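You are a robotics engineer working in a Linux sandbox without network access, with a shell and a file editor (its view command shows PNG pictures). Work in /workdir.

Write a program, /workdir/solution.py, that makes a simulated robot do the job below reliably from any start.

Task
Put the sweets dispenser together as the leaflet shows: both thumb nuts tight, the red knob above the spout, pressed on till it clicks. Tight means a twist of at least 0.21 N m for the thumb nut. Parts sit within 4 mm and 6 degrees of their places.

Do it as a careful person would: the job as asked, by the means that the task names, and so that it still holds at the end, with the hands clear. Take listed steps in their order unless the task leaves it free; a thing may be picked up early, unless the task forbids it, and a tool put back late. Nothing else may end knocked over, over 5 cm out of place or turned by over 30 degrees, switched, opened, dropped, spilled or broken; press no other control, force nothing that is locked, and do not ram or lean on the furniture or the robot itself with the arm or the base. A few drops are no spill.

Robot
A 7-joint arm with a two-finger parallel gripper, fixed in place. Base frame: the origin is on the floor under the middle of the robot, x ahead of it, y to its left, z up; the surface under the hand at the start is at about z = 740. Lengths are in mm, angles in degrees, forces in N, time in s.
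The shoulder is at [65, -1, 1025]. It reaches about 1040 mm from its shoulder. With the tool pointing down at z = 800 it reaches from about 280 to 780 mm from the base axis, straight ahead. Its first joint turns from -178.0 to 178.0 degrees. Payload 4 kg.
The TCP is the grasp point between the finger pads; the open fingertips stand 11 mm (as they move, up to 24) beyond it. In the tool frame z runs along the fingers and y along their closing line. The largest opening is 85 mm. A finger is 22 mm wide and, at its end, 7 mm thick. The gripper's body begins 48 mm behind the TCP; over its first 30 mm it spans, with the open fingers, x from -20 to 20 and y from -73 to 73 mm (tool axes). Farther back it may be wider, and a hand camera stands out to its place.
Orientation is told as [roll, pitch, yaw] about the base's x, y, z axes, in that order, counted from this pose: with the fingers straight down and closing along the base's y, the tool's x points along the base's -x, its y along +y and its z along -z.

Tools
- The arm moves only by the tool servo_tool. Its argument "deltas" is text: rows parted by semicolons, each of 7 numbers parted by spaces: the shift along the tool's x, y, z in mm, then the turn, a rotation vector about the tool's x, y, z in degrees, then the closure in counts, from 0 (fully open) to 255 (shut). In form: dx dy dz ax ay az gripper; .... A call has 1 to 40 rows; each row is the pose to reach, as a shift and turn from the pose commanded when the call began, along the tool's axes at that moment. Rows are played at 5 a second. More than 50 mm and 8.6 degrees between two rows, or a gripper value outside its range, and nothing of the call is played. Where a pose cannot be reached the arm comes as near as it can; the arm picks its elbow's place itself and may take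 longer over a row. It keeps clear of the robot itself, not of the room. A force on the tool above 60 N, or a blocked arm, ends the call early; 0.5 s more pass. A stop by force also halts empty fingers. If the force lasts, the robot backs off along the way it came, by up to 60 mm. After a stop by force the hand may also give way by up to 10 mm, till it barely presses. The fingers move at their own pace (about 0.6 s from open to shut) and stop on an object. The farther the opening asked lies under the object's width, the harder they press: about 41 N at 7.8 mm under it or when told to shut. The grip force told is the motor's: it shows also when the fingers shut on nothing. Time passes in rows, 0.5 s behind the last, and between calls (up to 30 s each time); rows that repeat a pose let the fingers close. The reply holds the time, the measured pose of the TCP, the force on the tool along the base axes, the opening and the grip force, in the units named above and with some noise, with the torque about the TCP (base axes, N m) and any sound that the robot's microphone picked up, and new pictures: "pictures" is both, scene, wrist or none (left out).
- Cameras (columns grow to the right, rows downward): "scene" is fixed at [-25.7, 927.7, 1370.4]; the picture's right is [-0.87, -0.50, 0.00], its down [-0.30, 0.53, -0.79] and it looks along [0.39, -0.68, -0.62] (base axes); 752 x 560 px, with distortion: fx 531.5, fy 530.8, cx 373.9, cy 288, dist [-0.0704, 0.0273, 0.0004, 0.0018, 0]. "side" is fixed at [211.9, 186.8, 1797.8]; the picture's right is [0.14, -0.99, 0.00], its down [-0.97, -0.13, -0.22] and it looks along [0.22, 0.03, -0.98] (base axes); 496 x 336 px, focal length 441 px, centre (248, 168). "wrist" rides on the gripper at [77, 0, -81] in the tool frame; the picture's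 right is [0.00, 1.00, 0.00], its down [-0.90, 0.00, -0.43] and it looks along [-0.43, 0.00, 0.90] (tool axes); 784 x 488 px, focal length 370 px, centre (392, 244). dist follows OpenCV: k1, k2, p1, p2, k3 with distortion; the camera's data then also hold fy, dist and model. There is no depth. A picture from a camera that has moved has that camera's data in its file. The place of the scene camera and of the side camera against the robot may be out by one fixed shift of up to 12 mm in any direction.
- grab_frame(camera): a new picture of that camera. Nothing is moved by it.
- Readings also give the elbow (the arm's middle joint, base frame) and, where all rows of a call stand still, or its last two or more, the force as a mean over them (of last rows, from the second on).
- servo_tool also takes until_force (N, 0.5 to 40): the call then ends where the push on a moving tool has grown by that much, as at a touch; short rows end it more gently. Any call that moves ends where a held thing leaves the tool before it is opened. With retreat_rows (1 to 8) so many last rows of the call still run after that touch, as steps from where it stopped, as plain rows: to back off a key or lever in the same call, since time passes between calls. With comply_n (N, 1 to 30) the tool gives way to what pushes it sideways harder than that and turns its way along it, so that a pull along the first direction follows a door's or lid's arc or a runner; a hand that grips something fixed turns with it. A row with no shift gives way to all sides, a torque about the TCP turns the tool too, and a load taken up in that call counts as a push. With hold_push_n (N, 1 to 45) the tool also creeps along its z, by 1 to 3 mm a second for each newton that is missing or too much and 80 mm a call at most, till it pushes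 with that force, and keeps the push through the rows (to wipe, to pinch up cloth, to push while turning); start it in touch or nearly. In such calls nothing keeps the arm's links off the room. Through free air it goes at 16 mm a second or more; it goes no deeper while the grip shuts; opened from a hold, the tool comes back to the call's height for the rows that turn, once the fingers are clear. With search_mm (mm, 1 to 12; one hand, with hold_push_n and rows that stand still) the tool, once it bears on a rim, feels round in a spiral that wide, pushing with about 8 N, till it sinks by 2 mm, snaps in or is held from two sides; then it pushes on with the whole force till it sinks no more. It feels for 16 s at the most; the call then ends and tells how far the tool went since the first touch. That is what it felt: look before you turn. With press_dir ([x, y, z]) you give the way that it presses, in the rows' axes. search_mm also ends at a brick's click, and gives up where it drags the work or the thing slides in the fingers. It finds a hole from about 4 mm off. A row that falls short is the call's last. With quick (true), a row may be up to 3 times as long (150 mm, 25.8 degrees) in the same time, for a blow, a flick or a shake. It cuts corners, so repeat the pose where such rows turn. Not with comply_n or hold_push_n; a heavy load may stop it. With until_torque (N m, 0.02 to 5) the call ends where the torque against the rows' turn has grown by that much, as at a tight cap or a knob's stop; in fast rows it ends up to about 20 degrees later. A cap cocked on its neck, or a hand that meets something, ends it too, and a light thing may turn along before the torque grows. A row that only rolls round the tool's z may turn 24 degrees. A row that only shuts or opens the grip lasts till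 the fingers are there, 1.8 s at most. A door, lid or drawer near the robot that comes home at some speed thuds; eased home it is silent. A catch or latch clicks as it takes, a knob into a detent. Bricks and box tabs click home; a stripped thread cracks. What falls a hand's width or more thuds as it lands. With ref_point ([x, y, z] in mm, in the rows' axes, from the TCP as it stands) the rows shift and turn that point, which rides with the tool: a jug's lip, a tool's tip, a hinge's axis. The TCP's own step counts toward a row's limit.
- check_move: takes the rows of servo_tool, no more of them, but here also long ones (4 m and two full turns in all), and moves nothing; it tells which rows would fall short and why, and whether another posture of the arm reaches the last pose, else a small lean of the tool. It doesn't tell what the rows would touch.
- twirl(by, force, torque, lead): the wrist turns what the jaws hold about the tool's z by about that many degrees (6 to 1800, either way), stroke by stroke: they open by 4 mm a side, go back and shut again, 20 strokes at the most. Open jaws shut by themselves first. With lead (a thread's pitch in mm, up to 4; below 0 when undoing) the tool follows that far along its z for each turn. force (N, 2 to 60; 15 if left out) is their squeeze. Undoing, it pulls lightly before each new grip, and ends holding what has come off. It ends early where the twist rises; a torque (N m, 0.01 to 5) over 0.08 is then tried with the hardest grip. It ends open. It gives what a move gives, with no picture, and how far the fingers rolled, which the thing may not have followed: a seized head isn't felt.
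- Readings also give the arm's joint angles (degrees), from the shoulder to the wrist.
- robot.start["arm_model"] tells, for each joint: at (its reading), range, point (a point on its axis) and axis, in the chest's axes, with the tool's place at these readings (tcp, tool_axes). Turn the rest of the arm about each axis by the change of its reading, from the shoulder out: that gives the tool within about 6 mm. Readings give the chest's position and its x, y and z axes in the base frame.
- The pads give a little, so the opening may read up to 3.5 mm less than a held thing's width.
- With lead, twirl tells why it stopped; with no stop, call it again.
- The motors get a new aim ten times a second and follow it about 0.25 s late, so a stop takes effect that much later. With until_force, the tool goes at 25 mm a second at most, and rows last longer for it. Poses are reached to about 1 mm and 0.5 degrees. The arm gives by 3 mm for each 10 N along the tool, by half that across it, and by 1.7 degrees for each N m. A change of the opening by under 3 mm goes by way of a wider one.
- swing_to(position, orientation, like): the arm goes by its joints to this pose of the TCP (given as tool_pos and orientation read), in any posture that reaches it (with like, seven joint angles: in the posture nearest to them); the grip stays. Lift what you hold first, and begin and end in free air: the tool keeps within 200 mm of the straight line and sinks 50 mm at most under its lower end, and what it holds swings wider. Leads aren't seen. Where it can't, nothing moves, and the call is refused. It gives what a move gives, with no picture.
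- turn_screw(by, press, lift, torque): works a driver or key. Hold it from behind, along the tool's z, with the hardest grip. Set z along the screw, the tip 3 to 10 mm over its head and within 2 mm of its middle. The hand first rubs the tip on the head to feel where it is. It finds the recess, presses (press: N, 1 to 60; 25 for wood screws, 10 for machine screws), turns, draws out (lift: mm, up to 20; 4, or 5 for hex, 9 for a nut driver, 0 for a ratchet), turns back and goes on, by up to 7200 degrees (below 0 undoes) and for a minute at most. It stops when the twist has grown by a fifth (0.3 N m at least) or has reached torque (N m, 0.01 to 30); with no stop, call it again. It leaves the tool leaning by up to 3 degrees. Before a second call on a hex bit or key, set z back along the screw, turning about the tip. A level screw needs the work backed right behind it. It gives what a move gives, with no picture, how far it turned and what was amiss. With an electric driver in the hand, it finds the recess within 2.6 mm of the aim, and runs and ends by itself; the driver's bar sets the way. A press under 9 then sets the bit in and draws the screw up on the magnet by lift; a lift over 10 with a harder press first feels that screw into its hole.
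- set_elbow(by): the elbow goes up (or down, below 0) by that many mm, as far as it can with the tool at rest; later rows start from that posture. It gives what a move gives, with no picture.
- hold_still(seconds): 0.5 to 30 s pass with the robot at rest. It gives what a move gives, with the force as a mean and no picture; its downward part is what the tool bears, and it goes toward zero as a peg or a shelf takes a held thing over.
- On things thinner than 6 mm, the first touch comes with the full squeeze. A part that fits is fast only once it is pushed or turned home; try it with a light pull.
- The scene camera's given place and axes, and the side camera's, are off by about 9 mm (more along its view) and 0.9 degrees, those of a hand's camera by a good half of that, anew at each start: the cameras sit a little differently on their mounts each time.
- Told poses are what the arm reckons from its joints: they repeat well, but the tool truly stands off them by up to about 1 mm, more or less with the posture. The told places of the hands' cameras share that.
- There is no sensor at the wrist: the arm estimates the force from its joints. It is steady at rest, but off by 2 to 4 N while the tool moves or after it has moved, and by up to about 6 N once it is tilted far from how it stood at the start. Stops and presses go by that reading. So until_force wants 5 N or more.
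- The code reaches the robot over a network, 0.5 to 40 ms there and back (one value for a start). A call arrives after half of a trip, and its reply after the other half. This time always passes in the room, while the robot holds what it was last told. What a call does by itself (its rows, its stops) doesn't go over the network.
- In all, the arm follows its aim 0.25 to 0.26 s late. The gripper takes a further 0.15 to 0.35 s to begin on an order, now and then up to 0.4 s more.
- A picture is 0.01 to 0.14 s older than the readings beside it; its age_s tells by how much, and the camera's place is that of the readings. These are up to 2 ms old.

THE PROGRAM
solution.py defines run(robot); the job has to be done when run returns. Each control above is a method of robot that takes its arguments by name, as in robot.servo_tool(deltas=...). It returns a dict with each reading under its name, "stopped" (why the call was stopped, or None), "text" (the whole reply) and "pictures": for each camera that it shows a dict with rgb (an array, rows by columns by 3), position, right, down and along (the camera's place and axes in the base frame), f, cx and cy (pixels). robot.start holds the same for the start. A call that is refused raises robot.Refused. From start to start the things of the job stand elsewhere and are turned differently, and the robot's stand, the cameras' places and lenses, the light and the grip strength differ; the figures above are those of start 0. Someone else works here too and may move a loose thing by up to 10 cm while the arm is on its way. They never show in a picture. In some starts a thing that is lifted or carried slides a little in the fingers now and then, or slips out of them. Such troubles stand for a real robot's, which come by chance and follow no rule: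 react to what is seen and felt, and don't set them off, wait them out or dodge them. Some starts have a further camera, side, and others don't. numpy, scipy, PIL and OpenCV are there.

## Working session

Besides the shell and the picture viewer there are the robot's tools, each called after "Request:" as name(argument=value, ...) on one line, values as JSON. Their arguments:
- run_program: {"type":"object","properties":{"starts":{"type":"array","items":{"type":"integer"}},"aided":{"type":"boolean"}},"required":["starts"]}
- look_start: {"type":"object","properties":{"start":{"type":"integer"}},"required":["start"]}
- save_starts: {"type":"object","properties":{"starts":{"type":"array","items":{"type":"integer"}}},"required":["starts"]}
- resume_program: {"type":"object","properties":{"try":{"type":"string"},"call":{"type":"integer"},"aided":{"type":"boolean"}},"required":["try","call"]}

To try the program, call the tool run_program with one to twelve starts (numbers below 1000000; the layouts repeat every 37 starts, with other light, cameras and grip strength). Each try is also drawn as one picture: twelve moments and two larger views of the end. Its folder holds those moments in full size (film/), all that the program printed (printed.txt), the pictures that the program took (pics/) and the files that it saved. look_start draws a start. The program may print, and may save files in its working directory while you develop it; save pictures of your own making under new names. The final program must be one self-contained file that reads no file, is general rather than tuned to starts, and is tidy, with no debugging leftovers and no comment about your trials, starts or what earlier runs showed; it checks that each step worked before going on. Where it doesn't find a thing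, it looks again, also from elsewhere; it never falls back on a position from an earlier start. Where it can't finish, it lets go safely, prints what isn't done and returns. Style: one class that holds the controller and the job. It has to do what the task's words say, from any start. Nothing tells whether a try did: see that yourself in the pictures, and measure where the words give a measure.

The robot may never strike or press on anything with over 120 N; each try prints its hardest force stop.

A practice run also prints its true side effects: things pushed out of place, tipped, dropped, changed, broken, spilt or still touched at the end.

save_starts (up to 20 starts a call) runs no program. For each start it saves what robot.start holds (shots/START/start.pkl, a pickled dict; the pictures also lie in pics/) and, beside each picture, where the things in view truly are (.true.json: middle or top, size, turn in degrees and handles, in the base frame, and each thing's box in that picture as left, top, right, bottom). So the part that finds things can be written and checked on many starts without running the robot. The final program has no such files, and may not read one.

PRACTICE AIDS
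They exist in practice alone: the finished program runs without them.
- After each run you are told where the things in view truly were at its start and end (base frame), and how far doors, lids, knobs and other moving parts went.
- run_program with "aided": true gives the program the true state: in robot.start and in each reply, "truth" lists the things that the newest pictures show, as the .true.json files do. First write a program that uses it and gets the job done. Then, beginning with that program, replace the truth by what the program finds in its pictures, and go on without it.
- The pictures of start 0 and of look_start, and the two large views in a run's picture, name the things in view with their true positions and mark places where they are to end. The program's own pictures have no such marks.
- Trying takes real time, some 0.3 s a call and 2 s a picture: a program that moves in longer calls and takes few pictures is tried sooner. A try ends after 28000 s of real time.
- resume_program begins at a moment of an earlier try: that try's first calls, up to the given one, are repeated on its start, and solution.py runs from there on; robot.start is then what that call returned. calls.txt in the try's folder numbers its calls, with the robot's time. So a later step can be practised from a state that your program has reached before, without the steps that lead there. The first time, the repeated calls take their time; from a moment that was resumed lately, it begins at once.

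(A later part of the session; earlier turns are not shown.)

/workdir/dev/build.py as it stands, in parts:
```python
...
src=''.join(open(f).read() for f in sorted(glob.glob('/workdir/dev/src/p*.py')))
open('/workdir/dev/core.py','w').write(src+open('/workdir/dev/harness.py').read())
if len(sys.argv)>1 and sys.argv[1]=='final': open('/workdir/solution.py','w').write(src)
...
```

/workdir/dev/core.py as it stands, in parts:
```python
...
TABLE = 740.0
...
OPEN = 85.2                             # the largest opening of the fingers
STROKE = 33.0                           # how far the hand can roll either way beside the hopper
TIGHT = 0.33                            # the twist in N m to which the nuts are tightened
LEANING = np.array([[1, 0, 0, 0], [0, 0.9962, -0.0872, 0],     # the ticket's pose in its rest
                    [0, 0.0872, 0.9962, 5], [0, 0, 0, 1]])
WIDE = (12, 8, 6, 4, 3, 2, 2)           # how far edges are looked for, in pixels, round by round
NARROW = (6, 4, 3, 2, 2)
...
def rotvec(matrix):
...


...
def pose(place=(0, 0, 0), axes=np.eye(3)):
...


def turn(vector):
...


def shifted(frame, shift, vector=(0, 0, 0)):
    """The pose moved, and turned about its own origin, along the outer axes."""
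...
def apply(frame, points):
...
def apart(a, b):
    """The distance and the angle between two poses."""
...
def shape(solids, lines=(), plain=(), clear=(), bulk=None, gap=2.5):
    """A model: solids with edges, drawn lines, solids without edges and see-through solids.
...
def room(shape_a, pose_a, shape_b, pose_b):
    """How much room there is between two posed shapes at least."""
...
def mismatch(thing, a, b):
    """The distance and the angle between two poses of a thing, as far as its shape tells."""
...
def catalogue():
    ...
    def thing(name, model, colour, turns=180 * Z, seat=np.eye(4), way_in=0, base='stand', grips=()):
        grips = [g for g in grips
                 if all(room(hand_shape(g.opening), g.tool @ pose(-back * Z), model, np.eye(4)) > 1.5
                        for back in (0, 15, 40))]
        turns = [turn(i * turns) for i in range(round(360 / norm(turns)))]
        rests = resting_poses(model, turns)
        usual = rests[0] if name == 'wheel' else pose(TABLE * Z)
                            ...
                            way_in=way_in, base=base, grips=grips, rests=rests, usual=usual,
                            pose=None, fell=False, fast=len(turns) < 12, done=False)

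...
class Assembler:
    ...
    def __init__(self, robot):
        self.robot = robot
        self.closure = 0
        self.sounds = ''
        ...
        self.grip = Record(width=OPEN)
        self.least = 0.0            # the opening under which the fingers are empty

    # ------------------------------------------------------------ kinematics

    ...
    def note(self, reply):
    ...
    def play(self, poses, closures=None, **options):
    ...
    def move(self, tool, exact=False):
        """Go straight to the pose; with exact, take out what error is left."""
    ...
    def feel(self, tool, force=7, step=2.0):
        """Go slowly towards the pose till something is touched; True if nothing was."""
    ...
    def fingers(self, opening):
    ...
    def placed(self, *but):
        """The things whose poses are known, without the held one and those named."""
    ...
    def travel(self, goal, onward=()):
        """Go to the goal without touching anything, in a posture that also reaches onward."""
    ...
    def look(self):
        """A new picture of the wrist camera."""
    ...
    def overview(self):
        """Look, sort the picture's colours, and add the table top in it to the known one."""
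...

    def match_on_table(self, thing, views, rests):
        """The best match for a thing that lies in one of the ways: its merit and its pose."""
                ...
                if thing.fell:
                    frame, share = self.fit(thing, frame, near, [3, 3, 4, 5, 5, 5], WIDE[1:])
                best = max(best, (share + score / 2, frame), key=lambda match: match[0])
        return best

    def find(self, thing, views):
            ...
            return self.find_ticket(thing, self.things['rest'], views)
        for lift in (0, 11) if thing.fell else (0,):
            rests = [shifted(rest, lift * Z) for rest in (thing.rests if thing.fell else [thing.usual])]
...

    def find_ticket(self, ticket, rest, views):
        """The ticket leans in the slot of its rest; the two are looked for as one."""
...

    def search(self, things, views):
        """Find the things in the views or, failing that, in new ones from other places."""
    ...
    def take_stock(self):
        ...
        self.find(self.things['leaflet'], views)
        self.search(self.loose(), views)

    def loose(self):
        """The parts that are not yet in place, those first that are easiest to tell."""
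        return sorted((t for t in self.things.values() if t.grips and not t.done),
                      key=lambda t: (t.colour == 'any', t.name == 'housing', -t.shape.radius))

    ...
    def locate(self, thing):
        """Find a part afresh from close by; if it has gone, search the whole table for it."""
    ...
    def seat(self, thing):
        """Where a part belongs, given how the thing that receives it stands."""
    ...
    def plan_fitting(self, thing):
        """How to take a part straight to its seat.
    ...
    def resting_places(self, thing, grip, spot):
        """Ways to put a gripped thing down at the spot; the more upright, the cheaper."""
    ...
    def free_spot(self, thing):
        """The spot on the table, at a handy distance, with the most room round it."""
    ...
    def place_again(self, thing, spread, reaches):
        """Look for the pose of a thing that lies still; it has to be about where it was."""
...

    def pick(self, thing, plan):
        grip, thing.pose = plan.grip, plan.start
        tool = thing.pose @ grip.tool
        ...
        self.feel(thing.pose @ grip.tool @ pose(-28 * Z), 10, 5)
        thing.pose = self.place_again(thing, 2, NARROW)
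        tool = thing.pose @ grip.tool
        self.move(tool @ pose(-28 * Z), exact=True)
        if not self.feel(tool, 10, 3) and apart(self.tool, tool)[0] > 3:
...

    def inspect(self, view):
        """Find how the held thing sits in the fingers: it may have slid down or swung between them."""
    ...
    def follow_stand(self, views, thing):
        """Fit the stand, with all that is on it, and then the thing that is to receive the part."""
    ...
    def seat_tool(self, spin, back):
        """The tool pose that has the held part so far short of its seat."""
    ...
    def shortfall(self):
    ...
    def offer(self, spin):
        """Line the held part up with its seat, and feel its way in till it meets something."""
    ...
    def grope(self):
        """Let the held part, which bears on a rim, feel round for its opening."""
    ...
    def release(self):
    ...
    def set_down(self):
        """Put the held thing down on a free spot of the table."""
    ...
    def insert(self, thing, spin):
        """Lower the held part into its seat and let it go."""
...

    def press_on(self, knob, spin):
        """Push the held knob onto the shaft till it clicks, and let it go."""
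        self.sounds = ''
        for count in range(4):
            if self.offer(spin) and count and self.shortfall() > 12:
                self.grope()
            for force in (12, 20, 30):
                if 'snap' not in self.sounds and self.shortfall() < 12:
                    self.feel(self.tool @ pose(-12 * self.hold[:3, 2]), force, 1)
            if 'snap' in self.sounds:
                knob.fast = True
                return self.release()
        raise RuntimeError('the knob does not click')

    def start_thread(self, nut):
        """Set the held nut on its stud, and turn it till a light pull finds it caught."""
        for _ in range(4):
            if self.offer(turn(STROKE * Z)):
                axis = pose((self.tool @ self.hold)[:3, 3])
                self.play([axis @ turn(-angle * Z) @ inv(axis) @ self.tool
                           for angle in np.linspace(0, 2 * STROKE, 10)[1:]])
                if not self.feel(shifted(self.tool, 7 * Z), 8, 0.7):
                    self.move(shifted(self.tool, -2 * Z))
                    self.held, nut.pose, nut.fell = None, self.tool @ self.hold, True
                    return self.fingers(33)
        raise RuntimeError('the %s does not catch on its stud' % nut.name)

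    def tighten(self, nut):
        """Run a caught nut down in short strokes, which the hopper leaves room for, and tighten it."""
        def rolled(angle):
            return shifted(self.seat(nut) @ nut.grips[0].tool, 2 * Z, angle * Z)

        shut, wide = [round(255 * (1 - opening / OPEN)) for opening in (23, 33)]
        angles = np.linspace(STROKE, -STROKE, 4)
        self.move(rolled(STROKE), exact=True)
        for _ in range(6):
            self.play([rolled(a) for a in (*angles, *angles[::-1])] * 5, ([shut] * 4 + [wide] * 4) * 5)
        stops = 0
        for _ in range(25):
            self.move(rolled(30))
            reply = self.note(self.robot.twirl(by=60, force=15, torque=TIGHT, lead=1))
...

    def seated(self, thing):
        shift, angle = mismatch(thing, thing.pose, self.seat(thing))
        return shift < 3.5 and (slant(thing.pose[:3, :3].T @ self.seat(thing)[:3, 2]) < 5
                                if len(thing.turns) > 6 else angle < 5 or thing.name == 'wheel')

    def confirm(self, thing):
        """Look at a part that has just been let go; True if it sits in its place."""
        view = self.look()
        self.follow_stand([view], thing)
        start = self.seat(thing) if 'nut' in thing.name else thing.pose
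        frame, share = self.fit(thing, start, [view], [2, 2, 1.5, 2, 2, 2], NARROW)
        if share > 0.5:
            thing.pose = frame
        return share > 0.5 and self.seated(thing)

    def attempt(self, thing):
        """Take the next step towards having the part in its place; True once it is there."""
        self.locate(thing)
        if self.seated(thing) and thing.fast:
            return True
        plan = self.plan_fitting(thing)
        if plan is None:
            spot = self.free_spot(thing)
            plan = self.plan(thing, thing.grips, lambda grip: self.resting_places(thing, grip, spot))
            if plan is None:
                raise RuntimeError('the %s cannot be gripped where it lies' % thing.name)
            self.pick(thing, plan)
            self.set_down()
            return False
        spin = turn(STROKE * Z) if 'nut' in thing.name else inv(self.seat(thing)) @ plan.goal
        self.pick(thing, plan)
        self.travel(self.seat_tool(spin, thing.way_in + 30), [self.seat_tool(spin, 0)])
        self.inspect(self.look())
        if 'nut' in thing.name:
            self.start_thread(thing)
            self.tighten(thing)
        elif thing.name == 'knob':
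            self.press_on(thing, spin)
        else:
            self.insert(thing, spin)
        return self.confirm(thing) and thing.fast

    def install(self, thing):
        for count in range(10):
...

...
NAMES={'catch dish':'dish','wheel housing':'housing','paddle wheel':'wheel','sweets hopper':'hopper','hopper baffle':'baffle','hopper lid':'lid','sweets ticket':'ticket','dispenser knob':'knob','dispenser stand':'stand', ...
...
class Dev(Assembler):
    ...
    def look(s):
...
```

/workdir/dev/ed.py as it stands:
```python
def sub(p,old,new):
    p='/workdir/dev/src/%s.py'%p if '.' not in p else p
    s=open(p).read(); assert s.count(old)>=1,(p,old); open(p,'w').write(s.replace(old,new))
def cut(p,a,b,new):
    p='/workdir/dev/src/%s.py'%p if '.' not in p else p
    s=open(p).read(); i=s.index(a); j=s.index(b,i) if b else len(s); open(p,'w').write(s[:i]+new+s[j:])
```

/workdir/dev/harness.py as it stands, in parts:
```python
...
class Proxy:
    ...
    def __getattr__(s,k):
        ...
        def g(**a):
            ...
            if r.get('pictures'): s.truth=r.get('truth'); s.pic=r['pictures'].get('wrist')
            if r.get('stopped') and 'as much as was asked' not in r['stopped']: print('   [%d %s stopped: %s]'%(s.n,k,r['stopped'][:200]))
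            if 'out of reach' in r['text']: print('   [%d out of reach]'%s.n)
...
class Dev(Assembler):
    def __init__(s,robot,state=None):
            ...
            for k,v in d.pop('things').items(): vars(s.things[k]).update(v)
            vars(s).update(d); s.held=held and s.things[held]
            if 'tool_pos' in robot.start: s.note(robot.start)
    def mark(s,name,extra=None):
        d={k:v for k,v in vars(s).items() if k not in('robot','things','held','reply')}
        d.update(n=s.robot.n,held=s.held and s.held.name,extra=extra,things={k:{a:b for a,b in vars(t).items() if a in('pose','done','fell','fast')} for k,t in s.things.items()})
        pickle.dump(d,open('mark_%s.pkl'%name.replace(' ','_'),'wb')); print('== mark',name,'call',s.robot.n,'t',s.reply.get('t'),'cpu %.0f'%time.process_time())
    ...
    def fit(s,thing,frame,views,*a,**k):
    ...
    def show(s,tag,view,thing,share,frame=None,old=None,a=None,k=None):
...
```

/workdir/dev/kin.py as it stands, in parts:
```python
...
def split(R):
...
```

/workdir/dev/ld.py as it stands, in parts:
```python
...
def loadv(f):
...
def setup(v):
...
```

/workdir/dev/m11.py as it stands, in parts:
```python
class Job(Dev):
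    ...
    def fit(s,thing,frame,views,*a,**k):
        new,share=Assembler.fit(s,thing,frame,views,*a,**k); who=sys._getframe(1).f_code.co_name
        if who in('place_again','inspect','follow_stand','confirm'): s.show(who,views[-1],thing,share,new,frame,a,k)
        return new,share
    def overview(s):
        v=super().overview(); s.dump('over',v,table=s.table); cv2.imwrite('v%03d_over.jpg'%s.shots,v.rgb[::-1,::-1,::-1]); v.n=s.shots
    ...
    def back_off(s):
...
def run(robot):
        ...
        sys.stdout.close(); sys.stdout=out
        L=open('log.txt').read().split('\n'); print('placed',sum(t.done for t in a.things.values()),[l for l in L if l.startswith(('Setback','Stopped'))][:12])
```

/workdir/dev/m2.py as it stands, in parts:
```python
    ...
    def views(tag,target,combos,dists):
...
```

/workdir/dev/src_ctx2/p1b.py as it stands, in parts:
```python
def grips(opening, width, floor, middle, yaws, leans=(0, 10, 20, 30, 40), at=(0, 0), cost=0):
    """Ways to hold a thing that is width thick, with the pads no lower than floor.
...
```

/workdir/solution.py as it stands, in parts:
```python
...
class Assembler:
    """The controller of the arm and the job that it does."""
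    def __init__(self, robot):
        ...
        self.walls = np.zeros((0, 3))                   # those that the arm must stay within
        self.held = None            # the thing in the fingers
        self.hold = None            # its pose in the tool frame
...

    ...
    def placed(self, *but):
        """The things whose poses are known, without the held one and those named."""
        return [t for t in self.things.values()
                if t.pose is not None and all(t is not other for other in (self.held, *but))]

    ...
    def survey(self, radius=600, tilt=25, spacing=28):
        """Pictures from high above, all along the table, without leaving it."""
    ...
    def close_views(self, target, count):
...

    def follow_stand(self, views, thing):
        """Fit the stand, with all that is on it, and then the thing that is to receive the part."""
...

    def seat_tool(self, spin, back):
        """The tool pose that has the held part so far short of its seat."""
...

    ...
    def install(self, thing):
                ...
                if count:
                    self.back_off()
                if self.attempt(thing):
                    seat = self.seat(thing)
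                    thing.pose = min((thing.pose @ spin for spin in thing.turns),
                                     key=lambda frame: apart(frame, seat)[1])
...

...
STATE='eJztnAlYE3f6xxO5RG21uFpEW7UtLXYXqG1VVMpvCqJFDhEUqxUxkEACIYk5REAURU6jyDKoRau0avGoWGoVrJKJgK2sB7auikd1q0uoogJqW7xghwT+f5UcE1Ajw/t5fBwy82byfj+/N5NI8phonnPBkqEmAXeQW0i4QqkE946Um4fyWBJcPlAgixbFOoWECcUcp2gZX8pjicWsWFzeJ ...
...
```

Request:
resume_program(try="032_start3", call=261, aided=true)

```text
start 3: the program ran to its end; ended at 943 s after 585 calls; force stops 0; side effects: none; picture: runs/039_start3/film.png
truly, at the start (base frame, mm): catch dish middle [342.0, 319.0, 751.0], turned 31.0 degrees; wheel housing middle [271.0, 385.0, 766.0], turned 35.0 degrees; paddle wheel middle [276.0, 666.0, 759.0], turned -57.0 degrees; sweets hopper middle [242.0, 820.0, 797.0], turned 42.0 degrees; hopper baffle middle [507.0, 308.0, 770.0], turned -48.0 degrees; hopper lid middle [626.0, 411.0, 754.0], turned -31.0 degrees; sweets ticket middle [625.0, 157.0, 770.0], turned -29.0 degrees; thumb nut middle [218.0, 463.0, 747.0], turned 54.0 degrees; thumb nut middle [687.0, 306.0, 747.0], turned 49.0 degrees; dispenser knob middle [788.0, 126.0, 752.0], turned 121.0 degrees; ticket rest middle [626.0, 159.0, 748.0], turned -29.0 degrees
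truly, at the end (base frame, mm): catch dish middle [350.0, 459.0, 761.0], turned -46.0 degrees; wheel housing middle [419.0, 527.0, 836.0], turned -46.0 degrees; paddle wheel middle [412.0, 521.0, 840.0], turned -46.0 degrees; sweets hopper middle [419.0, 528.0, 921.0], turned 134.0 degrees; hopper baffle middle [507.0, 308.0, 770.0], turned -48.0 degrees; hopper lid middle [626.0, 411.0, 754.0], turned -31.0 degrees; sweets ticket middle [625.0, 157.0, 770.0], turned -29.0 degrees; thumb nut middle [352.0, 597.0, 876.0], turned 118.0 degrees; thumb nut middle [687.0, 306.0, 747.0], turned 49.0 degrees; dispenser knob middle [788.0, 126.0, 752.0], turned 121.0 degrees; dispenser stand middle [388.0, 497.0, 808.0], turned -46.0 degrees; leaflet middle [641.0, 709.0, 873.0], turned -44.0 degrees
opped: stopped in row 2: the arm was blocked; the commanded pose is now the measured one]
   [415 servo_tool stopped: stopped in row 2: the arm was blocked; the commanded pose is now the measured one]
   [425 servo_tool stopped: stopped in row 2: the arm was blocked; the commanded pose is now the measured one]
   [433 servo_tool stopped: stopped in row 2: the arm was blocked; the commanded pose is now the measured one]
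   [511 servo_tool stopped: stopped in row 2: the arm was blocked; the commanded pose is now the measured one]
   [519 servo_tool stopped: stopped in row 2: the arm was blocked; the commanded pose is now the measured one]
   [527 servo_tool stopped: stopped in row 2: the arm was blocked (hand on something outside); the commanded pose is now the measured one]
   [535 servo_tool stopped: stopped in row 2: the arm was blocked; the commanded pose is now the measured one]
   [543 servo_tool stopped: stopped in row 2: the arm was blocked; the commanded pose is now the measured one]
   [551 servo_tool stopped: stopped in row 2: the arm was blocked; the commanded pose is now the measured one]
   [559 servo_tool stopped: stopped in row 2: the arm was blocked; the commanded pose is now the measured one]
   [567 servo_tool stopped: stopped in row 2: the arm was blocked; the commanded pose is now the measured one]
   [575 servo_tool stopped: stopped in row 2: the arm was blocked; the commanded pose is now the measured one]
127: 0.28 (4); 132: 0.23 (4); 137: 0.14 (10); 142: 0.11 (32); 147: 0.16 (13); 152: 0.18 (12); 157: 0.14 (11); 162: 0.06 (11); 167: -0.02 (15); 172: 0.02 (15); 177: 0.06 (17); 182: 0.07 (11); 187: 0.24 (14); 192: 0.15 (10); 197: 0.03 (9); 202: -0.01 (3); 207: 0.10 (4); 212: 0.06 (3); 217: 0.10 (4); 222: 0.02 (3); 227: 0.04 (3); 232: 0.07 (4); 237: 0.03 (2); 
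first -179.0
(26.5, 5.6, 2.1, 146.0) (26.5, 4.4, 4.1, 143.0) (26.5, 3.8, 3.7, 143.0)    [760 servo_tool stopped: stopped in row 2: the held thing left the tool; the commanded pose is now the measured one]
(26.5, 3.6, 2.8, 143.0)    [766 servo_tool stopped: stopped in row 3: the held thing left the tool; the commanded pose is now the measured one]
(26.5, 3.9, 2.4, 143.0) (25.5, 7.4, 8.9, 139.0) (25.5, 7.9, 9.2, 138.0) (24.5, 14.1, 13.7, 135.0) (24.5, 14.1, 14.2, 134.0) (23.5, 17.9, 17.8, 133.0) (23.5, 18.0, 17.5, 132.0) (22, 21.9, 20.4, 129.0) (22, 21.6, 20.6, 128.0) (20, 36.4, 34.4, 120.0) (20, 28.7, 29.1, 120.0) (0, 36.9, 37.0, 119.0) (0, 36.8, 36.7, 118.0) (0, 36.6, 36.6, 118.0)
```

```bash
cd /workdir
cat > dev/m12.py <<'E'
def run(robot):
    a=Dev(robot,STATE); nut=a.things['left nut']
    def rolled(angle,z=2): return shifted(a.seat(nut) @ nut.grips[0].tool, z * Z, angle * Z)
    def yaw():
        v=a.look(); T=[t['yaw'] for t in v.truth if t['name']=='thumb nut' and norm(np.array(t['centre'])-a.seat(nut)[:3,3])<20]
        return T[0]%360,v.told
    def meas():
        y,c=yaw(); T=[a.note(robot.hold_still(seconds=1))['ft_torque'][2] for _ in range(12)]; y,c2=yaw(); return y,c,c2,np.mean(T)
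    a.fingers(36); a.move(rolled(0,50)); a.move(rolled(30),exact=True)
    for rep in range(2):
        a.move(rolled(-30),exact=True); a.fingers(0); a.move(rolled(30)); a.fingers(36)
        for goal in (160,150,142,137,132,127,122):
            a.move(rolled(30),exact=True); a.fingers(0); d=yaw()[0]-goal+1
            if d<2: a.fingers(36); continue
            t=a.tool; a.play([shifted(t,0*Z,-x*Z) for x in np.linspace(0,d,int(d)+2)[1:]][-40:])
            y,c,c2,T=meas(); a.fingers(36); y1,e,e2,T0=meas()
            print(y,y1,'torque %.2f %.2f'%(T,T0),'deflection/1.7: %.3f %.3f'%(rotvec(c[:3,:3]@e[:3,:3].T)[2]/1.7,rotvec(c2[:3,:3]@e2[:3,:3].T)[2]/1.7))
E
python3 dev/build.py dev/m12.py runs/032_start3/mark_right_nut261.pkl
```

```text
resume call 261
```

Request:
resume_program(try="032_start3", call=261, aided=true)

```text
start 3: the program ran to its end; ended at 1167 s after 521 calls; force stops 0; side effects: none; picture: runs/040_start3/film.png
truly, at the start (base frame, mm): catch dish middle [342.0, 319.0, 751.0], turned 31.0 degrees; wheel housing middle [271.0, 385.0, 766.0], turned 35.0 degrees; paddle wheel middle [276.0, 666.0, 759.0], turned -57.0 degrees; sweets hopper middle [242.0, 820.0, 797.0], turned 42.0 degrees; hopper baffle middle [507.0, 308.0, 770.0], turned -48.0 degrees; hopper lid middle [626.0, 411.0, 754.0], turned -31.0 degrees; sweets ticket middle [625.0, 157.0, 770.0], turned -29.0 degrees; thumb nut middle [218.0, 463.0, 747.0], turned 54.0 degrees; thumb nut middle [687.0, 306.0, 747.0], turned 49.0 degrees; dispenser knob middle [788.0, 126.0, 752.0], turned 121.0 degrees; ticket rest middle [626.0, 159.0, 748.0], turned -29.0 degrees
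truly, at the end (base frame, mm): catch dish middle [355.0, 454.0, 761.0], turned -45.0 degrees; wheel housing middle [424.0, 524.0, 836.0], turned -45.0 degrees; paddle wheel middle [418.0, 518.0, 840.0], turned -45.0 degrees; sweets hopper middle [423.0, 524.0, 921.0], turned 135.0 degrees; hopper baffle middle [507.0, 308.0, 770.0], turned -48.0 degrees; hopper lid middle [626.0, 411.0, 754.0], turned -31.0 degrees; sweets ticket middle [625.0, 157.0, 770.0], turned -29.0 degrees; thumb nut middle [355.0, 592.0, 876.0], turned 134.0 degrees; thumb nut middle [687.0, 306.0, 747.0], turned 49.0 degrees; dispenser knob middle [788.0, 126.0, 752.0], turned 121.0 degrees; dispenser stand middle [393.0, 493.0, 808.0], turned -45.0 degrees; leaflet middle [641.0, 709.0, 873.0], turned -44.0 degrees
160.0 160.0 torque 0.09 0.06 deflection/1.7: 0.071 0.001
149.0 148.0 torque 0.20 0.16 deflection/1.7: 0.199 0.166
142.0 142.0 torque 0.01 0.02 deflection/1.7: 0.140 0.008
141.0 141.0 torque 0.14 0.01 deflection/1.7: 0.064 -0.006
138.0 138.0 torque 0.02 0.07 deflection/1.7: 0.152 0.001
135.0 135.0 torque 0.01 0.04 deflection/1.7: 0.120 -0.001
133.0 133.0 torque -0.07 0.01 deflection/1.7: 0.102 0.023
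159.0 159.0 torque 0.07 0.03 deflection/1.7: -0.002 0.000
149.0 149.0 torque 0.05 -0.05 deflection/1.7: 0.005 0.001
142.0 142.0 torque -0.01 -0.01 deflection/1.7: 0.076 -0.003
140.0 140.0 torque 0.08 0.07 deflection/1.7: 0.076 -0.002
138.0 138.0 torque 0.07 -0.04 deflection/1.7: 0.055 -0.007
136.0 136.0 torque -0.03 0.05 deflection/1.7: 0.167 0.015
134.0 134.0 torque -0.02 -0.04 deflection/1.7: 0.150 0.000
```

```bash
cd /workdir
cat > dev/m12.py <<'E'
def run(robot):
    a=Dev(robot,STATE); nut=a.things['left nut']
    def rolled(angle,z=2,x=0): return shifted(a.seat(nut) @ nut.grips[0].tool, z * Z, angle * Z)@pose(x*X)
    def yaw():
        T=[t['yaw'] for t in a.look().truth if t['name']=='thumb nut' and norm(np.array(t['centre'])-a.seat(nut)[:3,3])<20]
        return T+[(t['yaw'],t['centre'][:2]) for t in a.robot.truth if t['name']=='sweets hopper']
    a.fingers(36); a.move(rolled(0,50)); a.move(rolled(30),exact=True); print('first',yaw())
    w=round(255*(1-36/OPEN))
    for rep in range(3):
        a.move(rolled(30),exact=True)
        A=[30,18,6,-6,-18,-30]
        a.play([rolled(x) for x in (A+A[::-1])*3],([255]*6+[w]*6)*3); print('impact',yaw())
    for x in (6,6,8,8,9.5,9.5,11,11):
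        a.move(rolled(25,2,x),exact=True); A=[25]*4+list(range(22,-26,-3))
        a.play([rolled(t,2,x) for t in A+A[-1:]*4],[255]*len(A)+[w]*4); print('edge',x,yaw(),a.reply['stopped'])
        a.fingers(36)
    a.move(rolled(0,50))
E
python3 dev/build.py dev/m12.py runs/032_start4/mark_left_nut298.pkl
```

```text
resume call 298
```

Request:
resume_program(try="032_start4", call=298, aided=true)

```text
start 4: the program ran to its end; ended at 822 s after 82 calls; force stops 0; side effects: none; picture: runs/041_start4/film.png
truly, at the start (base frame, mm): catch dish middle [573.0, 336.0, 751.0], turned -49.0 degrees; wheel housing middle [163.0, 442.0, 766.0], turned 95.0 degrees; paddle wheel middle [59.0, 560.0, 759.0], turned -27.0 degrees; sweets hopper middle [235.0, 717.0, 797.0], turned -88.0 degrees; hopper baffle middle [477.0, 226.0, 770.0], turned -76.0 degrees; hopper lid middle [669.0, 221.0, 754.0], turned -45.0 degrees; sweets ticket middle [574.0, 24.0, 770.0], turned -28.0 degrees; thumb nut middle [247.0, 324.0, 747.0], turned -158.0 degrees; thumb nut middle [216.0, 529.0, 747.0], turned -171.0 degrees; dispenser knob middle [809.0, 251.0, 752.0], turned -67.0 degrees; ticket rest middle [575.0, 26.0, 748.0], turned -28.0 degrees; dispenser stand middle [393.0, 422.0, 808.0], turned -45.0 degrees
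truly, at the end (base frame, mm): catch dish middle [357.0, 383.0, 761.0], turned 135.0 degrees; wheel housing middle [425.0, 451.0, 836.0], turned 135.0 degrees; paddle wheel middle [418.0, 444.0, 840.0], turned -45.0 degrees; sweets hopper middle [425.0, 452.0, 921.0], turned -45.0 degrees; hopper baffle middle [477.0, 226.0, 770.0], turned -76.0 degrees; hopper lid middle [669.0, 221.0, 754.0], turned -45.0 degrees; sweets ticket middle [574.0, 24.0, 770.0], turned -28.0 degrees; thumb nut middle [357.0, 520.0, 876.0], turned -88.0 degrees; thumb nut middle [216.0, 529.0, 747.0], turned -171.0 degrees; dispenser knob middle [809.0, 251.0, 752.0], turned -67.0 degrees; dispenser stand middle [395.0, 421.0, 808.0], turned -45.0 degrees; leaflet middle [634.0, 625.0, 873.0], turned -44.0 degrees
first [-85.0, (-45.0, [424.0, 453.0])]
impact [-85.0, (-45.0, [424.0, 453.0])]
impact [-86.0, (-45.0, [424.0, 453.0])]
impact [-86.0, (-45.0, [424.0, 453.0])]
edge 6 [-86.0, (-45.0, [424.0, 453.0])] None
edge 6 [-86.0, (-45.0, [424.0, 453.0])] None
edge 8 [-87.0, (-45.0, [424.0, 453.0])] None
edge 8 [-87.0, (-45.0, [424.0, 453.0])] None
edge 9.5 [-87.0, (-45.0, [423.0, 453.0])] None
edge 9.5 [-87.0, (-45.0, [425.0, 451.0])] None
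   [370 servo_tool stopped: stopped in row 17: the held thing left the tool; the commanded pose is now the measured one]
edge 11 [-88.0, (-45.0, [425.0, 451.0])] stopped in row 17: the held thing left the tool; the commanded pose is now the measured one
   [377 servo_tool stopped: stopped in row 17: the held thing left the tool; the commanded pose is now the measured one]
edge 11 [-88.0, (-45.0, [425.0, 452.0])] stopped in row 17: the held thing left the tool; the commanded pose is now the measured one
```

```bash
cd /workdir
cat > dev/m12.py <<'E'
def run(robot):
    a=Dev(robot,STATE); nut=a.things['left nut']
    def rolled(angle,z=2,x=0): return shifted(a.seat(nut) @ nut.grips[0].tool, z * Z, angle * Z)@pose(x*X)
    def yaw():
        return [t['yaw'] for t in a.look().truth if t['name']=='thumb nut' and norm(np.array(t['centre'])-a.seat(nut)[:3,3])<20][0]
    for k in range(36):
        a.move(rolled(30)); r=a.note(robot.twirl(by=60,lead=1,force=60,torque=.38)); print('%d%s'%(yaw(),'*'*bool(r['stopped'])),end=' ')
    for t in (.21,.21,.18,.18,.15,.15):
        a.move(rolled(30)); r=a.note(robot.twirl(by=60,lead=1,force=60,torque=t)); print(t,r['fingers rolled'],bool(r['stopped']),end='; ')
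    a.move(rolled(0)); a.move(rolled(0,50))
E
python3 dev/build.py dev/m12.py runs/032_start4/mark_left_nut298.pkl
```

```text
resume call 298
```

Request:
resume_program(try="032_start4", call=243, aided=true)

```text
start 4: the program ran to its end; ended at 876 s after 122 calls; force stops 0; side effects: none; picture: runs/042_start4/film.png
truly, at the start (base frame, mm): catch dish middle [573.0, 336.0, 751.0], turned -49.0 degrees; wheel housing middle [163.0, 442.0, 766.0], turned 95.0 degrees; paddle wheel middle [59.0, 560.0, 759.0], turned -27.0 degrees; sweets hopper middle [235.0, 717.0, 797.0], turned -88.0 degrees; hopper baffle middle [477.0, 226.0, 770.0], turned -76.0 degrees; hopper lid middle [669.0, 221.0, 754.0], turned -45.0 degrees; sweets ticket middle [574.0, 24.0, 770.0], turned -28.0 degrees; thumb nut middle [247.0, 324.0, 747.0], turned -158.0 degrees; thumb nut middle [216.0, 529.0, 747.0], turned -171.0 degrees; dispenser knob middle [809.0, 251.0, 752.0], turned -67.0 degrees; ticket rest middle [575.0, 26.0, 748.0], turned -28.0 degrees; dispenser stand middle [393.0, 422.0, 808.0], turned -45.0 degrees
truly, at the end (base frame, mm): catch dish middle [355.0, 384.0, 761.0], turned 135.0 degrees; wheel housing middle [423.0, 452.0, 836.0], turned 136.0 degrees; paddle wheel middle [416.0, 445.0, 840.0], turned -44.0 degrees; sweets hopper middle [423.0, 453.0, 921.0], turned -45.0 degrees; hopper baffle middle [477.0, 226.0, 770.0], turned -76.0 degrees; hopper lid middle [669.0, 221.0, 754.0], turned -45.0 degrees; sweets ticket middle [574.0, 24.0, 770.0], turned -28.0 degrees; thumb nut middle [355.0, 521.0, 876.0], turned -89.0 degrees; thumb nut middle [216.0, 529.0, 747.0], turned -171.0 degrees; dispenser knob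 middle [809.0, 251.0, 752.0], turned -67.0 degrees; dispenser stand middle [393.0, 422.0, 808.0], turned -45.0 degrees; leaflet middle [634.0, 625.0, 873.0], turned -44.0 degrees
178 118 58 -1 -61 -77 -78 -78 -79 -79 -80 -80 -81 -81 -81 -82 -82 -82 -83 -83 -83 -84 -84 -84 -84 -85 -85 -85 -86 -86 -86 -87 -87 -87 -88 -88 0.21 60.0 False; 0.21 60.0 False; 0.18 1.0 True; 0.18 0.0 True; 0.15 0.0 True; 0.15 1.0 True;
```

```bash
cd /workdir
python3 - <<'E'
import sys; sys.path.insert(0,'dev')
from ed import *
sub('p1',"""TIGHT = 0.33                            # the twist in N m to which the nuts are tightened
""","""SNUG = 0.14                             # the twist in N m that tells that a nut bears on the hopper
FIRM = 0.38                             # the twist to which the nuts are tightened
""")
sub('p1b',"fell=False, fast=len(turns) < 12, done=False","fell=False, done=False")
cut('p6',"    def press_on(","    def seated(",'''    def press_on(self, knob, spin):
        """Bring the held knob onto the shaft, and push it home."""
        for count in range(4):
            if self.offer(spin) and count and self.shortfall() > 12:
                self.grope()
            if self.push_home():
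                return self.release()
        raise RuntimeError('the knob does not click')

    def push_home(self):
        """Push the held knob along the shaft; True if it clicks, or then withstands a light pull."""
        self.sounds = ''
        for force in (12, 20, 30):
            if self.shortfall() > 12:
                return False
            self.feel(self.tool @ pose(-12 * self.hold[:3, 2]), force, 1)
            if 'snap' in self.sounds:
                return True
        self.move(self.tool @ pose(4 * self.hold[:3, 2]))
        return not self.feel(self.tool @ pose(12 * self.hold[:3, 2]), 8, 1) and self.shortfall() < 8

    def start_thread(self, nut):
        """Set the held nut on its stud, and turn it till a light pull finds it caught."""
        for _ in range(4):
            if self.offer(turn(STROKE * Z)):
                axis = pose((self.tool @ self.hold)[:3, 3])
                self.play([axis @ turn(-angle * Z) @ inv(axis) @ self.tool
                           for angle in np.linspace(0, 2 * STROKE, 10)[1:]])
                if not self.feel(shifted(self.tool, 7 * Z), 8, 0.7):
                    self.move(shifted(self.tool, -2 * Z))
                    self.held, nut.pose, nut.fell = None, self.tool @ self.hold, True
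                    return self.fingers(33)
        raise RuntimeError('the %s does not catch on its stud' % nut.name)

    def round_nut(self, nut, roll, height=2):
        """The tool pose, so far rolled, that has the fingers round a nut on its stud."""
        return shifted(self.seat(nut) @ nut.grips[0].tool, height * Z, roll * Z)

    def twist(self, nut, torque):
        """Give the nut a stroke with the hardest grip; True if the twist rose to the torque."""
        self.move(self.round_nut(nut, 30))
        reply = self.note(self.robot.twirl(by=60, force=60, torque=torque, lead=1))
        return 'twist' in (reply['stopped'] or '')

    def tighten(self, nut):
        """Run a caught nut down in short strokes, which the hopper leaves room for, and tighten it.

        Weak fingers slip on the nut's ribs and gain little with each stroke, so they make more.
        """
        shut, wide = [round(255 * (1 - opening / OPEN)) for opening in (23, 33)]
        rolls = [self.round_nut(nut, roll) for roll in np.linspace(STROKE, -STROKE, 4)]
        self.move(rolls[0], exact=True)
        for _ in range(6):
            self.play((rolls + rolls[::-1]) * 5, ([shut] * 4 + [wide] * 4) * 5)
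        if not any(self.twist(nut, SNUG) and self.twist(nut, SNUG) for _ in range(20)):
            raise RuntimeError('the %s does not come to bear' % nut.name)
        for _ in range(round(max(4, 2.3 * (36 - self.strength)))):
            self.twist(nut, FIRM)
        if not any(self.twist(nut, SNUG) for _ in range(3)):
            raise RuntimeError('the %s does not stay tight' % nut.name)
        self.move(self.round_nut(nut, 0))
        self.move(self.round_nut(nut, 0, 57))
        nut.pose = self.seat(nut)

    def engaged(self, thing):
        """Whether a nut is on its stud, or the knob on its shaft, however far."""
        frame = inv(self.seat(thing)) @ thing.pose
        return (norm(frame[:2, 3]) < 4 and -6 < frame[2, 3] < thing.way_in + 5
                and abs(frame[2, 2]) > 0.96)

''')
cut('p6',"    def seated(","    def install(",'''    def seated(self, thing):
        shift, angle = mismatch(thing, thing.pose, self.seat(thing))
        return shift < 3.5 and (angle < 5 or thing.name == 'wheel')

    def confirm(self, thing):
        """Look at a part that has just been let go; True if it sits in its place."""
        view = self.look()
        self.follow_stand([view], thing)
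        frame, share = self.fit(thing, thing.pose, [view], [2, 2, 1.5, 2, 2, 2], NARROW)
        if share > 0.5:
            thing.pose = frame
        return share > 0.5 and self.seated(thing)

    def turn_over(self, thing):
        """Put a part that cannot be taken straight to its seat down in a better way."""
        spot = self.free_spot(thing)
        plan = self.plan(thing, thing.grips, lambda grip: self.resting_places(thing, grip, spot))
        if plan is None:
            raise RuntimeError('the %s cannot be gripped where it lies' % thing.name)
        self.grasp(thing, plan)
        self.lift()
        self.set_down()

    def bring(self, thing, spin):
        """Carry the gripped part to its seat."""
        self.lift()
        self.travel(self.seat_tool(spin, thing.way_in + 30), [self.seat_tool(spin, 0)])
        self.inspect(self.look())

    def attempt(self, thing):
        """Take the next step towards having the part in its place; True once it is there."""
        self.locate(thing)
        if 'nut' in thing.name and self.engaged(thing):
            self.fingers(36)
            self.travel(self.round_nut(thing, STROKE, 50), [self.round_nut(thing, STROKE)])
            if not self.feel(self.round_nut(thing, STROKE), 10):
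                raise RuntimeError('the fingers met something on their way to the %s' % thing.name)
            self.tighten(thing)
            return True
        if thing.name != 'knob' and self.seated(thing):
            return True
        plan = self.plan_fitting(thing)
        if plan is None:
            self.turn_over(thing)
            return False
        self.grasp(thing, plan)
        spin = inv(self.seat(thing)) @ plan.goal
        if 'nut' in thing.name:
            self.bring(thing, turn(STROKE * Z))
            self.start_thread(thing)
            self.tighten(thing)
        elif thing.name != 'knob':
            self.bring(thing, spin)
            self.insert(thing, spin)
            return self.confirm(thing)
        elif not self.engaged(thing):
            self.bring(thing, spin)
            self.press_on(thing, spin)
        elif self.push_home():
            self.release()
        else:
            raise RuntimeError('the knob does not click')
        return True

''')
sub('p5',"    def pick(self, thing, plan):\n","    def grasp(self, thing, plan):\n")
sub('p5',"""        self.place_again(thing, 2, NARROW)
        self.held, self.hold = thing, hold
        self.move(""","""        self.strength = self.reply['finger_force']
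        self.place_again(thing, 2, NARROW)
        self.held, self.hold = thing, hold

    def lift(self):
        self.move(""")
sub('p3',"""        self.least = 0.0            # the opening under which the fingers are empty
""","""        self.least = 0.0            # the opening under which the fingers are empty
        self.strength = 0.0         # the force of their hardest grip
""")
cut('p4b',"        for lift in (0, 11) if thing.fell","    def find_ticket(",'''        rests = [thing.usual]
        if thing.fell:                          # it may lie any way up, also on the stand's plate
            rests = [shifted(rest, lift * Z) for rest in thing.rests for lift in (0, 11)]
        merit, frame = self.match_on_table(thing, views, rests)
        found = merit > (0.6 if thing.name == 'stand' else 0.75)
        if found:
            thing.pose = frame
        return found

''')
sub('p4b',"""                    frame, share = self.fit(thing, frame, near, [3, 3, 4, 5, 5, 5], WIDE[1:])
""","""                    frame, share = self.fit(thing, frame, near, [3, 3, 4, 5, 5, 5], WIDE[1:])
                    share -= 0.3 * (abs(self.support(thing, frame)) > 3.5)
""")
sub('p4b',"""    def match_on_table(""",'''    def support(self, thing, frame):
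        """How far the posed thing floats over the table and the stand; below zero it is sunk in."""
        return min(apply(frame, thing.shape.rim)[:, 2].min() - TABLE,
                   *(room(thing.shape, frame, t.shape, t.pose) for t in self.placed(thing)
                     if t.done or t.name == 'stand'))

    def match_on_table(''')
sub('p4b',"""        self.search(self.loose(), views)

""","""        self.search(self.loose(), views)
        left, right = self.things['left nut'], self.things['right nut']
        if (left.pose - right.pose)[:3, 3] @ self.things['stand'].pose[:3, 0] > 0:
            left.pose, right.pose = right.pose, left.pose       # each stud gets the nearer nut

""")
sub('/workdir/dev/harness.py',"('pose','done','fell','fast')","('pose','done','fell')")
E
python3 dev/build.py; cat dev/t7.py; grep -v 'follow_stand\|inspect' runs/032_start27/log.txt | sed -n '/mark right nut/,$p' | cut -c1-170 | head -40
```

```text
from ld import *
import core
A.quiet=True
res=[]
_fit=Assembler.fit
for run in sys.argv[1:]:
    F=sorted(glob.glob(f'/workdir/runs/{run}/v*.pkl')); V=[]
    for f in F:
        v=loadv(f)
        if V and (v.poses['hopper'] is not None): break
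        V.append(v)
    for t in A.things.values(): t.pose=None
    A.table*=0; A.mount=np.eye(4); A.held=None
    for v in V: A.look=lambda: v; A.overview()
    high=[v for v in V if v.poses['stand'] is None]; V0=V
    T=[true_pose(t) for v in V for t in v.truth]; t0=time.process_time(); out=[]
    for k,n in enumerate(('leaflet','stand','leaflet','hopper','lid','baffle','wheel','knob','left nut','right nut','dish','rest with ticket','housing')):
        th=A.things[n]; m,f=A.match_on_table(th,high if k<2 else V,[th.usual]); th.pose=f
        if n[:4]=='rest': th.pose=None; A.things['rest'].pose=f; th=A.things['rest']
        def err(f): return min([mismatch(th,f,P) for k,P in T if k in n[:9]],default=(-1,-1))
        e=err(f) if f is not None else (99,99)
        if m<1.05 or e[0]>4 or (e[1]>3 and len(th.turns)<12): out.append('%s %.2f e%.0f/%.0f'%(n,m,*e))
        if n=='stand':
            low=[v for v in V if v.tool[2,3]<1050 and v is not V[0]]
            if len(low)>3:
                A.look_at=lambda *a: [low.pop()] if low else []; Assembler.calibrate(A)
            else:
                for it in range(3): th.pose,sh=A.fit(th,th.pose,V,[8,8,1.5,.1,.1,3,6,6,10,.7,.7,.7],(16,12,8,6,4,3,3,2,2))
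    print(run,len(V),'; '.join(out),'cpu %.0f'%(time.process_time()-t0),flush=True)
== mark right nut339 call 339 t 585.0 cpu 64
  find right nut v[126, 127] 1.37 at [121. 421. 747.] up [0. 0. 1.] yaw 10 err [-0.  0.  0.] tyaw -156.0 tilt 0
  plan right nut 9 (grip 0 w28, 0, 0) cpu 0
  v128 place_again right nut 0.84 d [ 0.8 -0.3 -0. ] [-0. -0.  0.] err [0.3 0.  0.4] yaw -14.2 tilt 0
  v129 place_again right nut 0.75 d [-0.2  0.8 -0. ] [ 0. -0.  0.] err [0.1 0.9 0.4] yaw -14.2 tilt 0
  v130 place_again right nut 0.57 d [-0.3  0.3 -0. ] [ 0. -0.  0.] err [ 0.8  1.2 -0.6] yaw -14.2 tilt 0
   [365 servo_tool stopped: stopped in row 19: the held thing left the tool; the commanded pose is now the measured one]
   [365 heard: thud]
Setback: the right nut slipped out of the fingers.
  at t 618.1 call 365 tool [ 410.  418. 1041.] open 0.0
== mark right nut367 call 367 t 620.9 cpu 66
  TRUTH moved nut [316.0, 439.0, 757.0] 159.0 0 91
  find right nut v[131, 132] 0.91 at [317. 441. 753.] up [0.63 0.49 0.6 ] yaw 12 err [ 1.  2. -4.] tyaw 159.0 tilt 0
   [378 check: row 30, 31, 32, 33, 34, 35, 36 (row 30: joint 6, 7 at its end (1 is at the shoulder); short by 2.0 mm and 99.0 degrees; another posture of the arm reaches 
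   [379 swing]
   [380 swing]
   [381 swing]
  find right nut v[133, 134, 135] 0.91 at [313. 433. 755.] up [ 0.99  0.13 -0.01] yaw 24 err [-3. -6. -2.] tyaw 159.0 tilt 0
  plan right nut None cpu 0
  plan right nut None cpu 2
Setback: the right nut cannot be gripped where it lies.
  at t 652.4 call 389 tool [257. 431. 878.] open 35.9
== mark right nut391 call 391 t 661.1 cpu 78
  find right nut v[136, 137, 138] 1.31 at [316. 439. 757.] up [ 0.02 -0.02  1.  ] yaw -0 err [ 0. -0.  0.] tyaw 159.0 tilt 0
   [408 check: row 30, 31, 32, 33, 34, 35 (row 30: joint 6, 7 at its end (1 is at the shoulder); short by 2.0 mm and 99.0 degrees; another posture of the arm reaches the 
   [409 swing]
   [410 swing]
   [411 swing]
  find right nut v[139, 140, 141] 0.90 at [315. 441. 747.] up [-0.05  0.09  0.99] yaw 2 err [ -1.   2. -10.] tyaw 159.0 tilt 0
  plan right nut None cpu 0
  plan right nut None cpu 6
Setback: the right nut cannot be gripped where it lies.
  at t 711.2 call 419 tool [289. 434. 843.] open 44.1
== mark right nut421 call 421 t 724.5 cpu 95
  find right nut v[142, 143, 144] 1.28 at [316. 439. 757.] up [0.01 0.03 1.  ] yaw -1 err [ 0.  0. -0.] tyaw 159.0 tilt 0
   [437 check: row 30, 31, 32, 33, 34, 35, 36 (row 30: joint 6, 7 at its end (1 is at the shoulder); short by 2.0 mm and 99.0 degrees; another posture of the arm reaches 
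   [438 swing]
   [439 swing]
   [440 swing]
  find right nut v[145, 146, 147] 0.93 at [320. 431. 747.] up [-0.01 -0.06  1.  ] yaw 11 err [  4.  -8. -10.] tyaw 159.0 tilt 0
```

```bash
cd /workdir/dev; cat > t16.py <<'E'
from ld import *
# t16.py run name n,n,n ... : find a fallen thing in the views
run,name=sys.argv[1:3]; A.quiet=True
for grp in sys.argv[3:]:
    V=[loadv(glob.glob('/workdir/runs/%s/v%03d_*.pkl'%(run,int(n)))[0]) for n in grp.split(',')]
    setup(V[-1]); A.table=V[-1].table
    for v in V: A.look=lambda: v; A.overview()
    th=A.things[name]; th.fell=True
    for t in A.things.values(): t.done=t.pose is not None and t.grips and apart(t.pose,A.seat(t))[0]<5
    t0=time.process_time(); out=[]
    for r in th.rests:
        for lift in (0,11):
            m,f=A.match_on_table(th,V,[shifted(r,lift*Z)])
            if f is not None:
                c=apply(f,th.shape.middle); T=min([t for v in V for t in v.truth if NAMES[t['name']] in name],key=lambda t:norm(c-t['centre']))
                out.append('%.2f %s e%s s%.0f'%(m,f[2,:3].round(1),(c-T['centre']).round(0),A.support(th,f)))
    print(grp,'cpu %.0f'%(time.process_time()-t0)); print('\n'.join('    '+o for o in sorted(out)[::-1][:4]))
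E
OMP_NUM_THREADS=1 python3 t16.py 032_start27 'right nut' 131,132 133,134,135 139,140,141 145,146,147; python3 -c "
from ld import *
for n,t in A.things.items():
    if t.grips: print(n,[(r[2,:3].round(1).tolist()) for r in t.rests])"
```

```text
131,132 cpu 3
    0.97 [0.6 0.5 0.6] e[3. 1. 7.] s3
    0.92 [1.  0.1 0.1] e[8. 1. 8.] s2
    0.92 [0.1 0.  1. ] e[ 0.  0. -1.] s-0
    0.80 [-0.  0. -1.] e[  0.   1. -12.] s-3
133,134,135 cpu 6
    1.13 [-0. -0.  1.] e[ 0. -0. -0.] s1
    0.98 [0.6 0.4 0.7] e[1. 0. 2.] s-2
    0.92 [ 0. -0. -1.] e[ 0. -0.  3.] s3
    0.85 [1.  0.1 0. ] e[ 1. -1.  2.] s-2
139,140,141 cpu 6
    1.16 [-0. -0.  1.] e[ 0. -0. -1.] s0
    0.97 [0.6 0.4 0.7] e[2. 0. 1.] s-3
    0.94 [ 0. -0. -1.] e[ 0. -0.  3.] s3
    0.79 [1.  0.1 0. ] e[ 1. -3.  2.] s-3
145,146,147 cpu 6
    1.14 [-0. -0.  1.] e[ 0. -0. -1.] s0
    0.92 [0.6 0.4 0.7] e[1. 0. 2.] s-2
    0.91 [ 0. -0. -1.] e[ 0. -0.  3.] s3
    0.83 [ 1.   0.1 -0. ] e[ 1. -1.  2.] s-3
dish [[0.0, -0.0, -1.0], [0.0, 0.0, 1.0], [-0.0, 1.0, 0.0], [1.0, -0.0, -0.0]]
housing [[0.0, 0.0, -1.0], [1.0, 0.0, 0.0], [-0.0, 1.0, -0.0], [0.0, 0.0, 1.0]]
wheel [[1.0, 0.0, 0.0], [0.9, -0.0, 0.5], [-0.0, -1.0, 0.0], [-0.0, 1.0, -0.0]]
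hopper [[0.0, 0.0, 1.0], [0.0, 1.0, -0.0], [0.9, -0.0, -0.4], [0.0, -0.0, -1.0]]
left nut [[0.0, 0.0, -1.0], [-0.0, -0.0, 1.0], [0.6, 0.5, 0.6], [1.0, 0.1, 0.0]]
right nut [[0.0, 0.0, -1.0], [-0.0, -0.0, 1.0], [0.6, 0.5, 0.6], [1.0, 0.1, 0.0]]
knob [[-0.0, -0.0, 1.0], [0.0, 0.0, -1.0], [1.0, 0.1, 0.0]]
baffle [[-0.0, -0.0, 1.0], [0.2, 1.0, -0.3], [0.2, -1.0, -0.3], [0.0, 1.0, 0.0], [0.8, -0.0, -0.6], [-0.0, 0.0, -1.0]]
lid [[-0.0, -0.0, 1.0], [-0.0, -0.0, -1.0], [-0.0, 0.6, -0.8]]
ticket [[-0.0, 1.0, -0.0], [0.0, 0.0, 1.0], [0.0, 0.0, -1.0], [1.0, 0.0, 0.0]]
```

```bash
cd /workdir; python3 - <<'E'
import sys; sys.path.insert(0,'dev')
from ed import *
cut('p5',"    def follow_stand(","    def seat_tool(",'''    def move_stand(self, frame):
        """Take the stand, with all that is on it, to be at the pose."""
        stand = self.things['stand']
        change = frame @ inv(stand.pose)
        for thing in self.placed():
            if thing.done or thing is stand:
                thing.pose = change @ thing.pose

    def follow_stand(self, views, thing):
        """Fit the stand, which may slide, and then the thing that is to receive the part."""
        stand, base = self.things['stand'], self.things[thing.base]
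        frame, share = self.fit(stand, stand.pose, views, [1.5, 1.5, 0, 0, 0, 0.5], NARROW)
        if share < 0.5:
            frame, share = self.fit(stand, stand.pose, views, [8, 8, 0, 0, 0, 3], (16, *WIDE))
        self.stand_lost = share < 0.3
        if self.stand_lost:
            raise RuntimeError('the stand is not where it was')
        if share > 0.5:
            self.move_stand(frame)
        if base is not stand:
            frame, share = self.fit(base, base.pose, views, [0.7, 0.7, 0, 0, 0, 0.7], NARROW[1:])
            if share > 0.5:
                base.pose = frame

    def find_stand_again(self, thing):
        stand = Record(**vars(self.things['stand']))
        self.search([stand], self.survey())
        self.move_stand(stand.pose)
        self.follow_stand(self.close_views(apply(stand.pose, [0, -35, 50]), 3), thing)

''')
sub('p3',"""        self.held = None            # the thing""","""        self.stand_lost = False
        self.held = None            # the thing""")
sub('p3',"""        return [t for t in self.things.values()
                if t.pose is not None and all(t is not other for other in (self.held, *but))]""","""        names = [thing.name for thing in (self.held, *but) if thing]
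        return [t for t in self.things.values() if t.pose is not None and t.name not in names]""")
sub('p6',"""                    self.back_off()
                if self.attempt""","""                    self.back_off()
                if self.stand_lost:
                    self.find_stand_again(thing)
                if self.attempt""")
# harness
sub('/workdir/dev/m11.py',"""        if who in('place_again','inspect','follow_stand','confirm'): s.show(who,views[-1],thing,share,new,frame,a,k)
        return new,share
""","""        if who in('place_again','follow_stand','confirm'): s.show(who,views[-1],thing,share,new,frame,a,k)
        return new,share
    def inspect(s,view):
        old=view.tool@s.hold; super().inspect(view); new=view.tool@s.hold
        s.show('inspect',view,s.held,Assembler.fit(s,s.held,new,[view],[0]*6,(2,))[1],new,old)
    def twist(s,nut,torque):
        r=super().twist(nut,torque); s.tw=getattr(s,'tw','')+('%s'%('SF'[torque>.2] if r else 'sf'[torque>.2])); return r
    def tighten(s,nut):
        s.tw=''
        try: return super().tighten(nut)
        finally: print('  tighten N',s.strength,s.tw)
""")
sub('/workdir/dev/harness.py',"if r.get('stopped') and 'as much as was asked' not in r['stopped']","if r.get('stopped') and 'as much as was asked' not in r['stopped'] and 'torque asked' not in r['stopped']")
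sub('/workdir/dev/harness.py',"vars(s).update(d); s.held","s.stand_lost=False; s.strength=36; vars(s).update(d); s.held")
sub('/workdir/dev/m11.py',"print('placed',sum(t.done for t in a.things.values()),","print('placed',sum(t.done for t in a.things.values()),'N',a.strength,")
E
python3 dev/build.py dev/m11.py; python3 -m pyflakes solution.py 2>/dev/null | head; grep -n "self.pick\|\.fast\|TIGHT" dev/src/*.py
```

```text
(no output)
```

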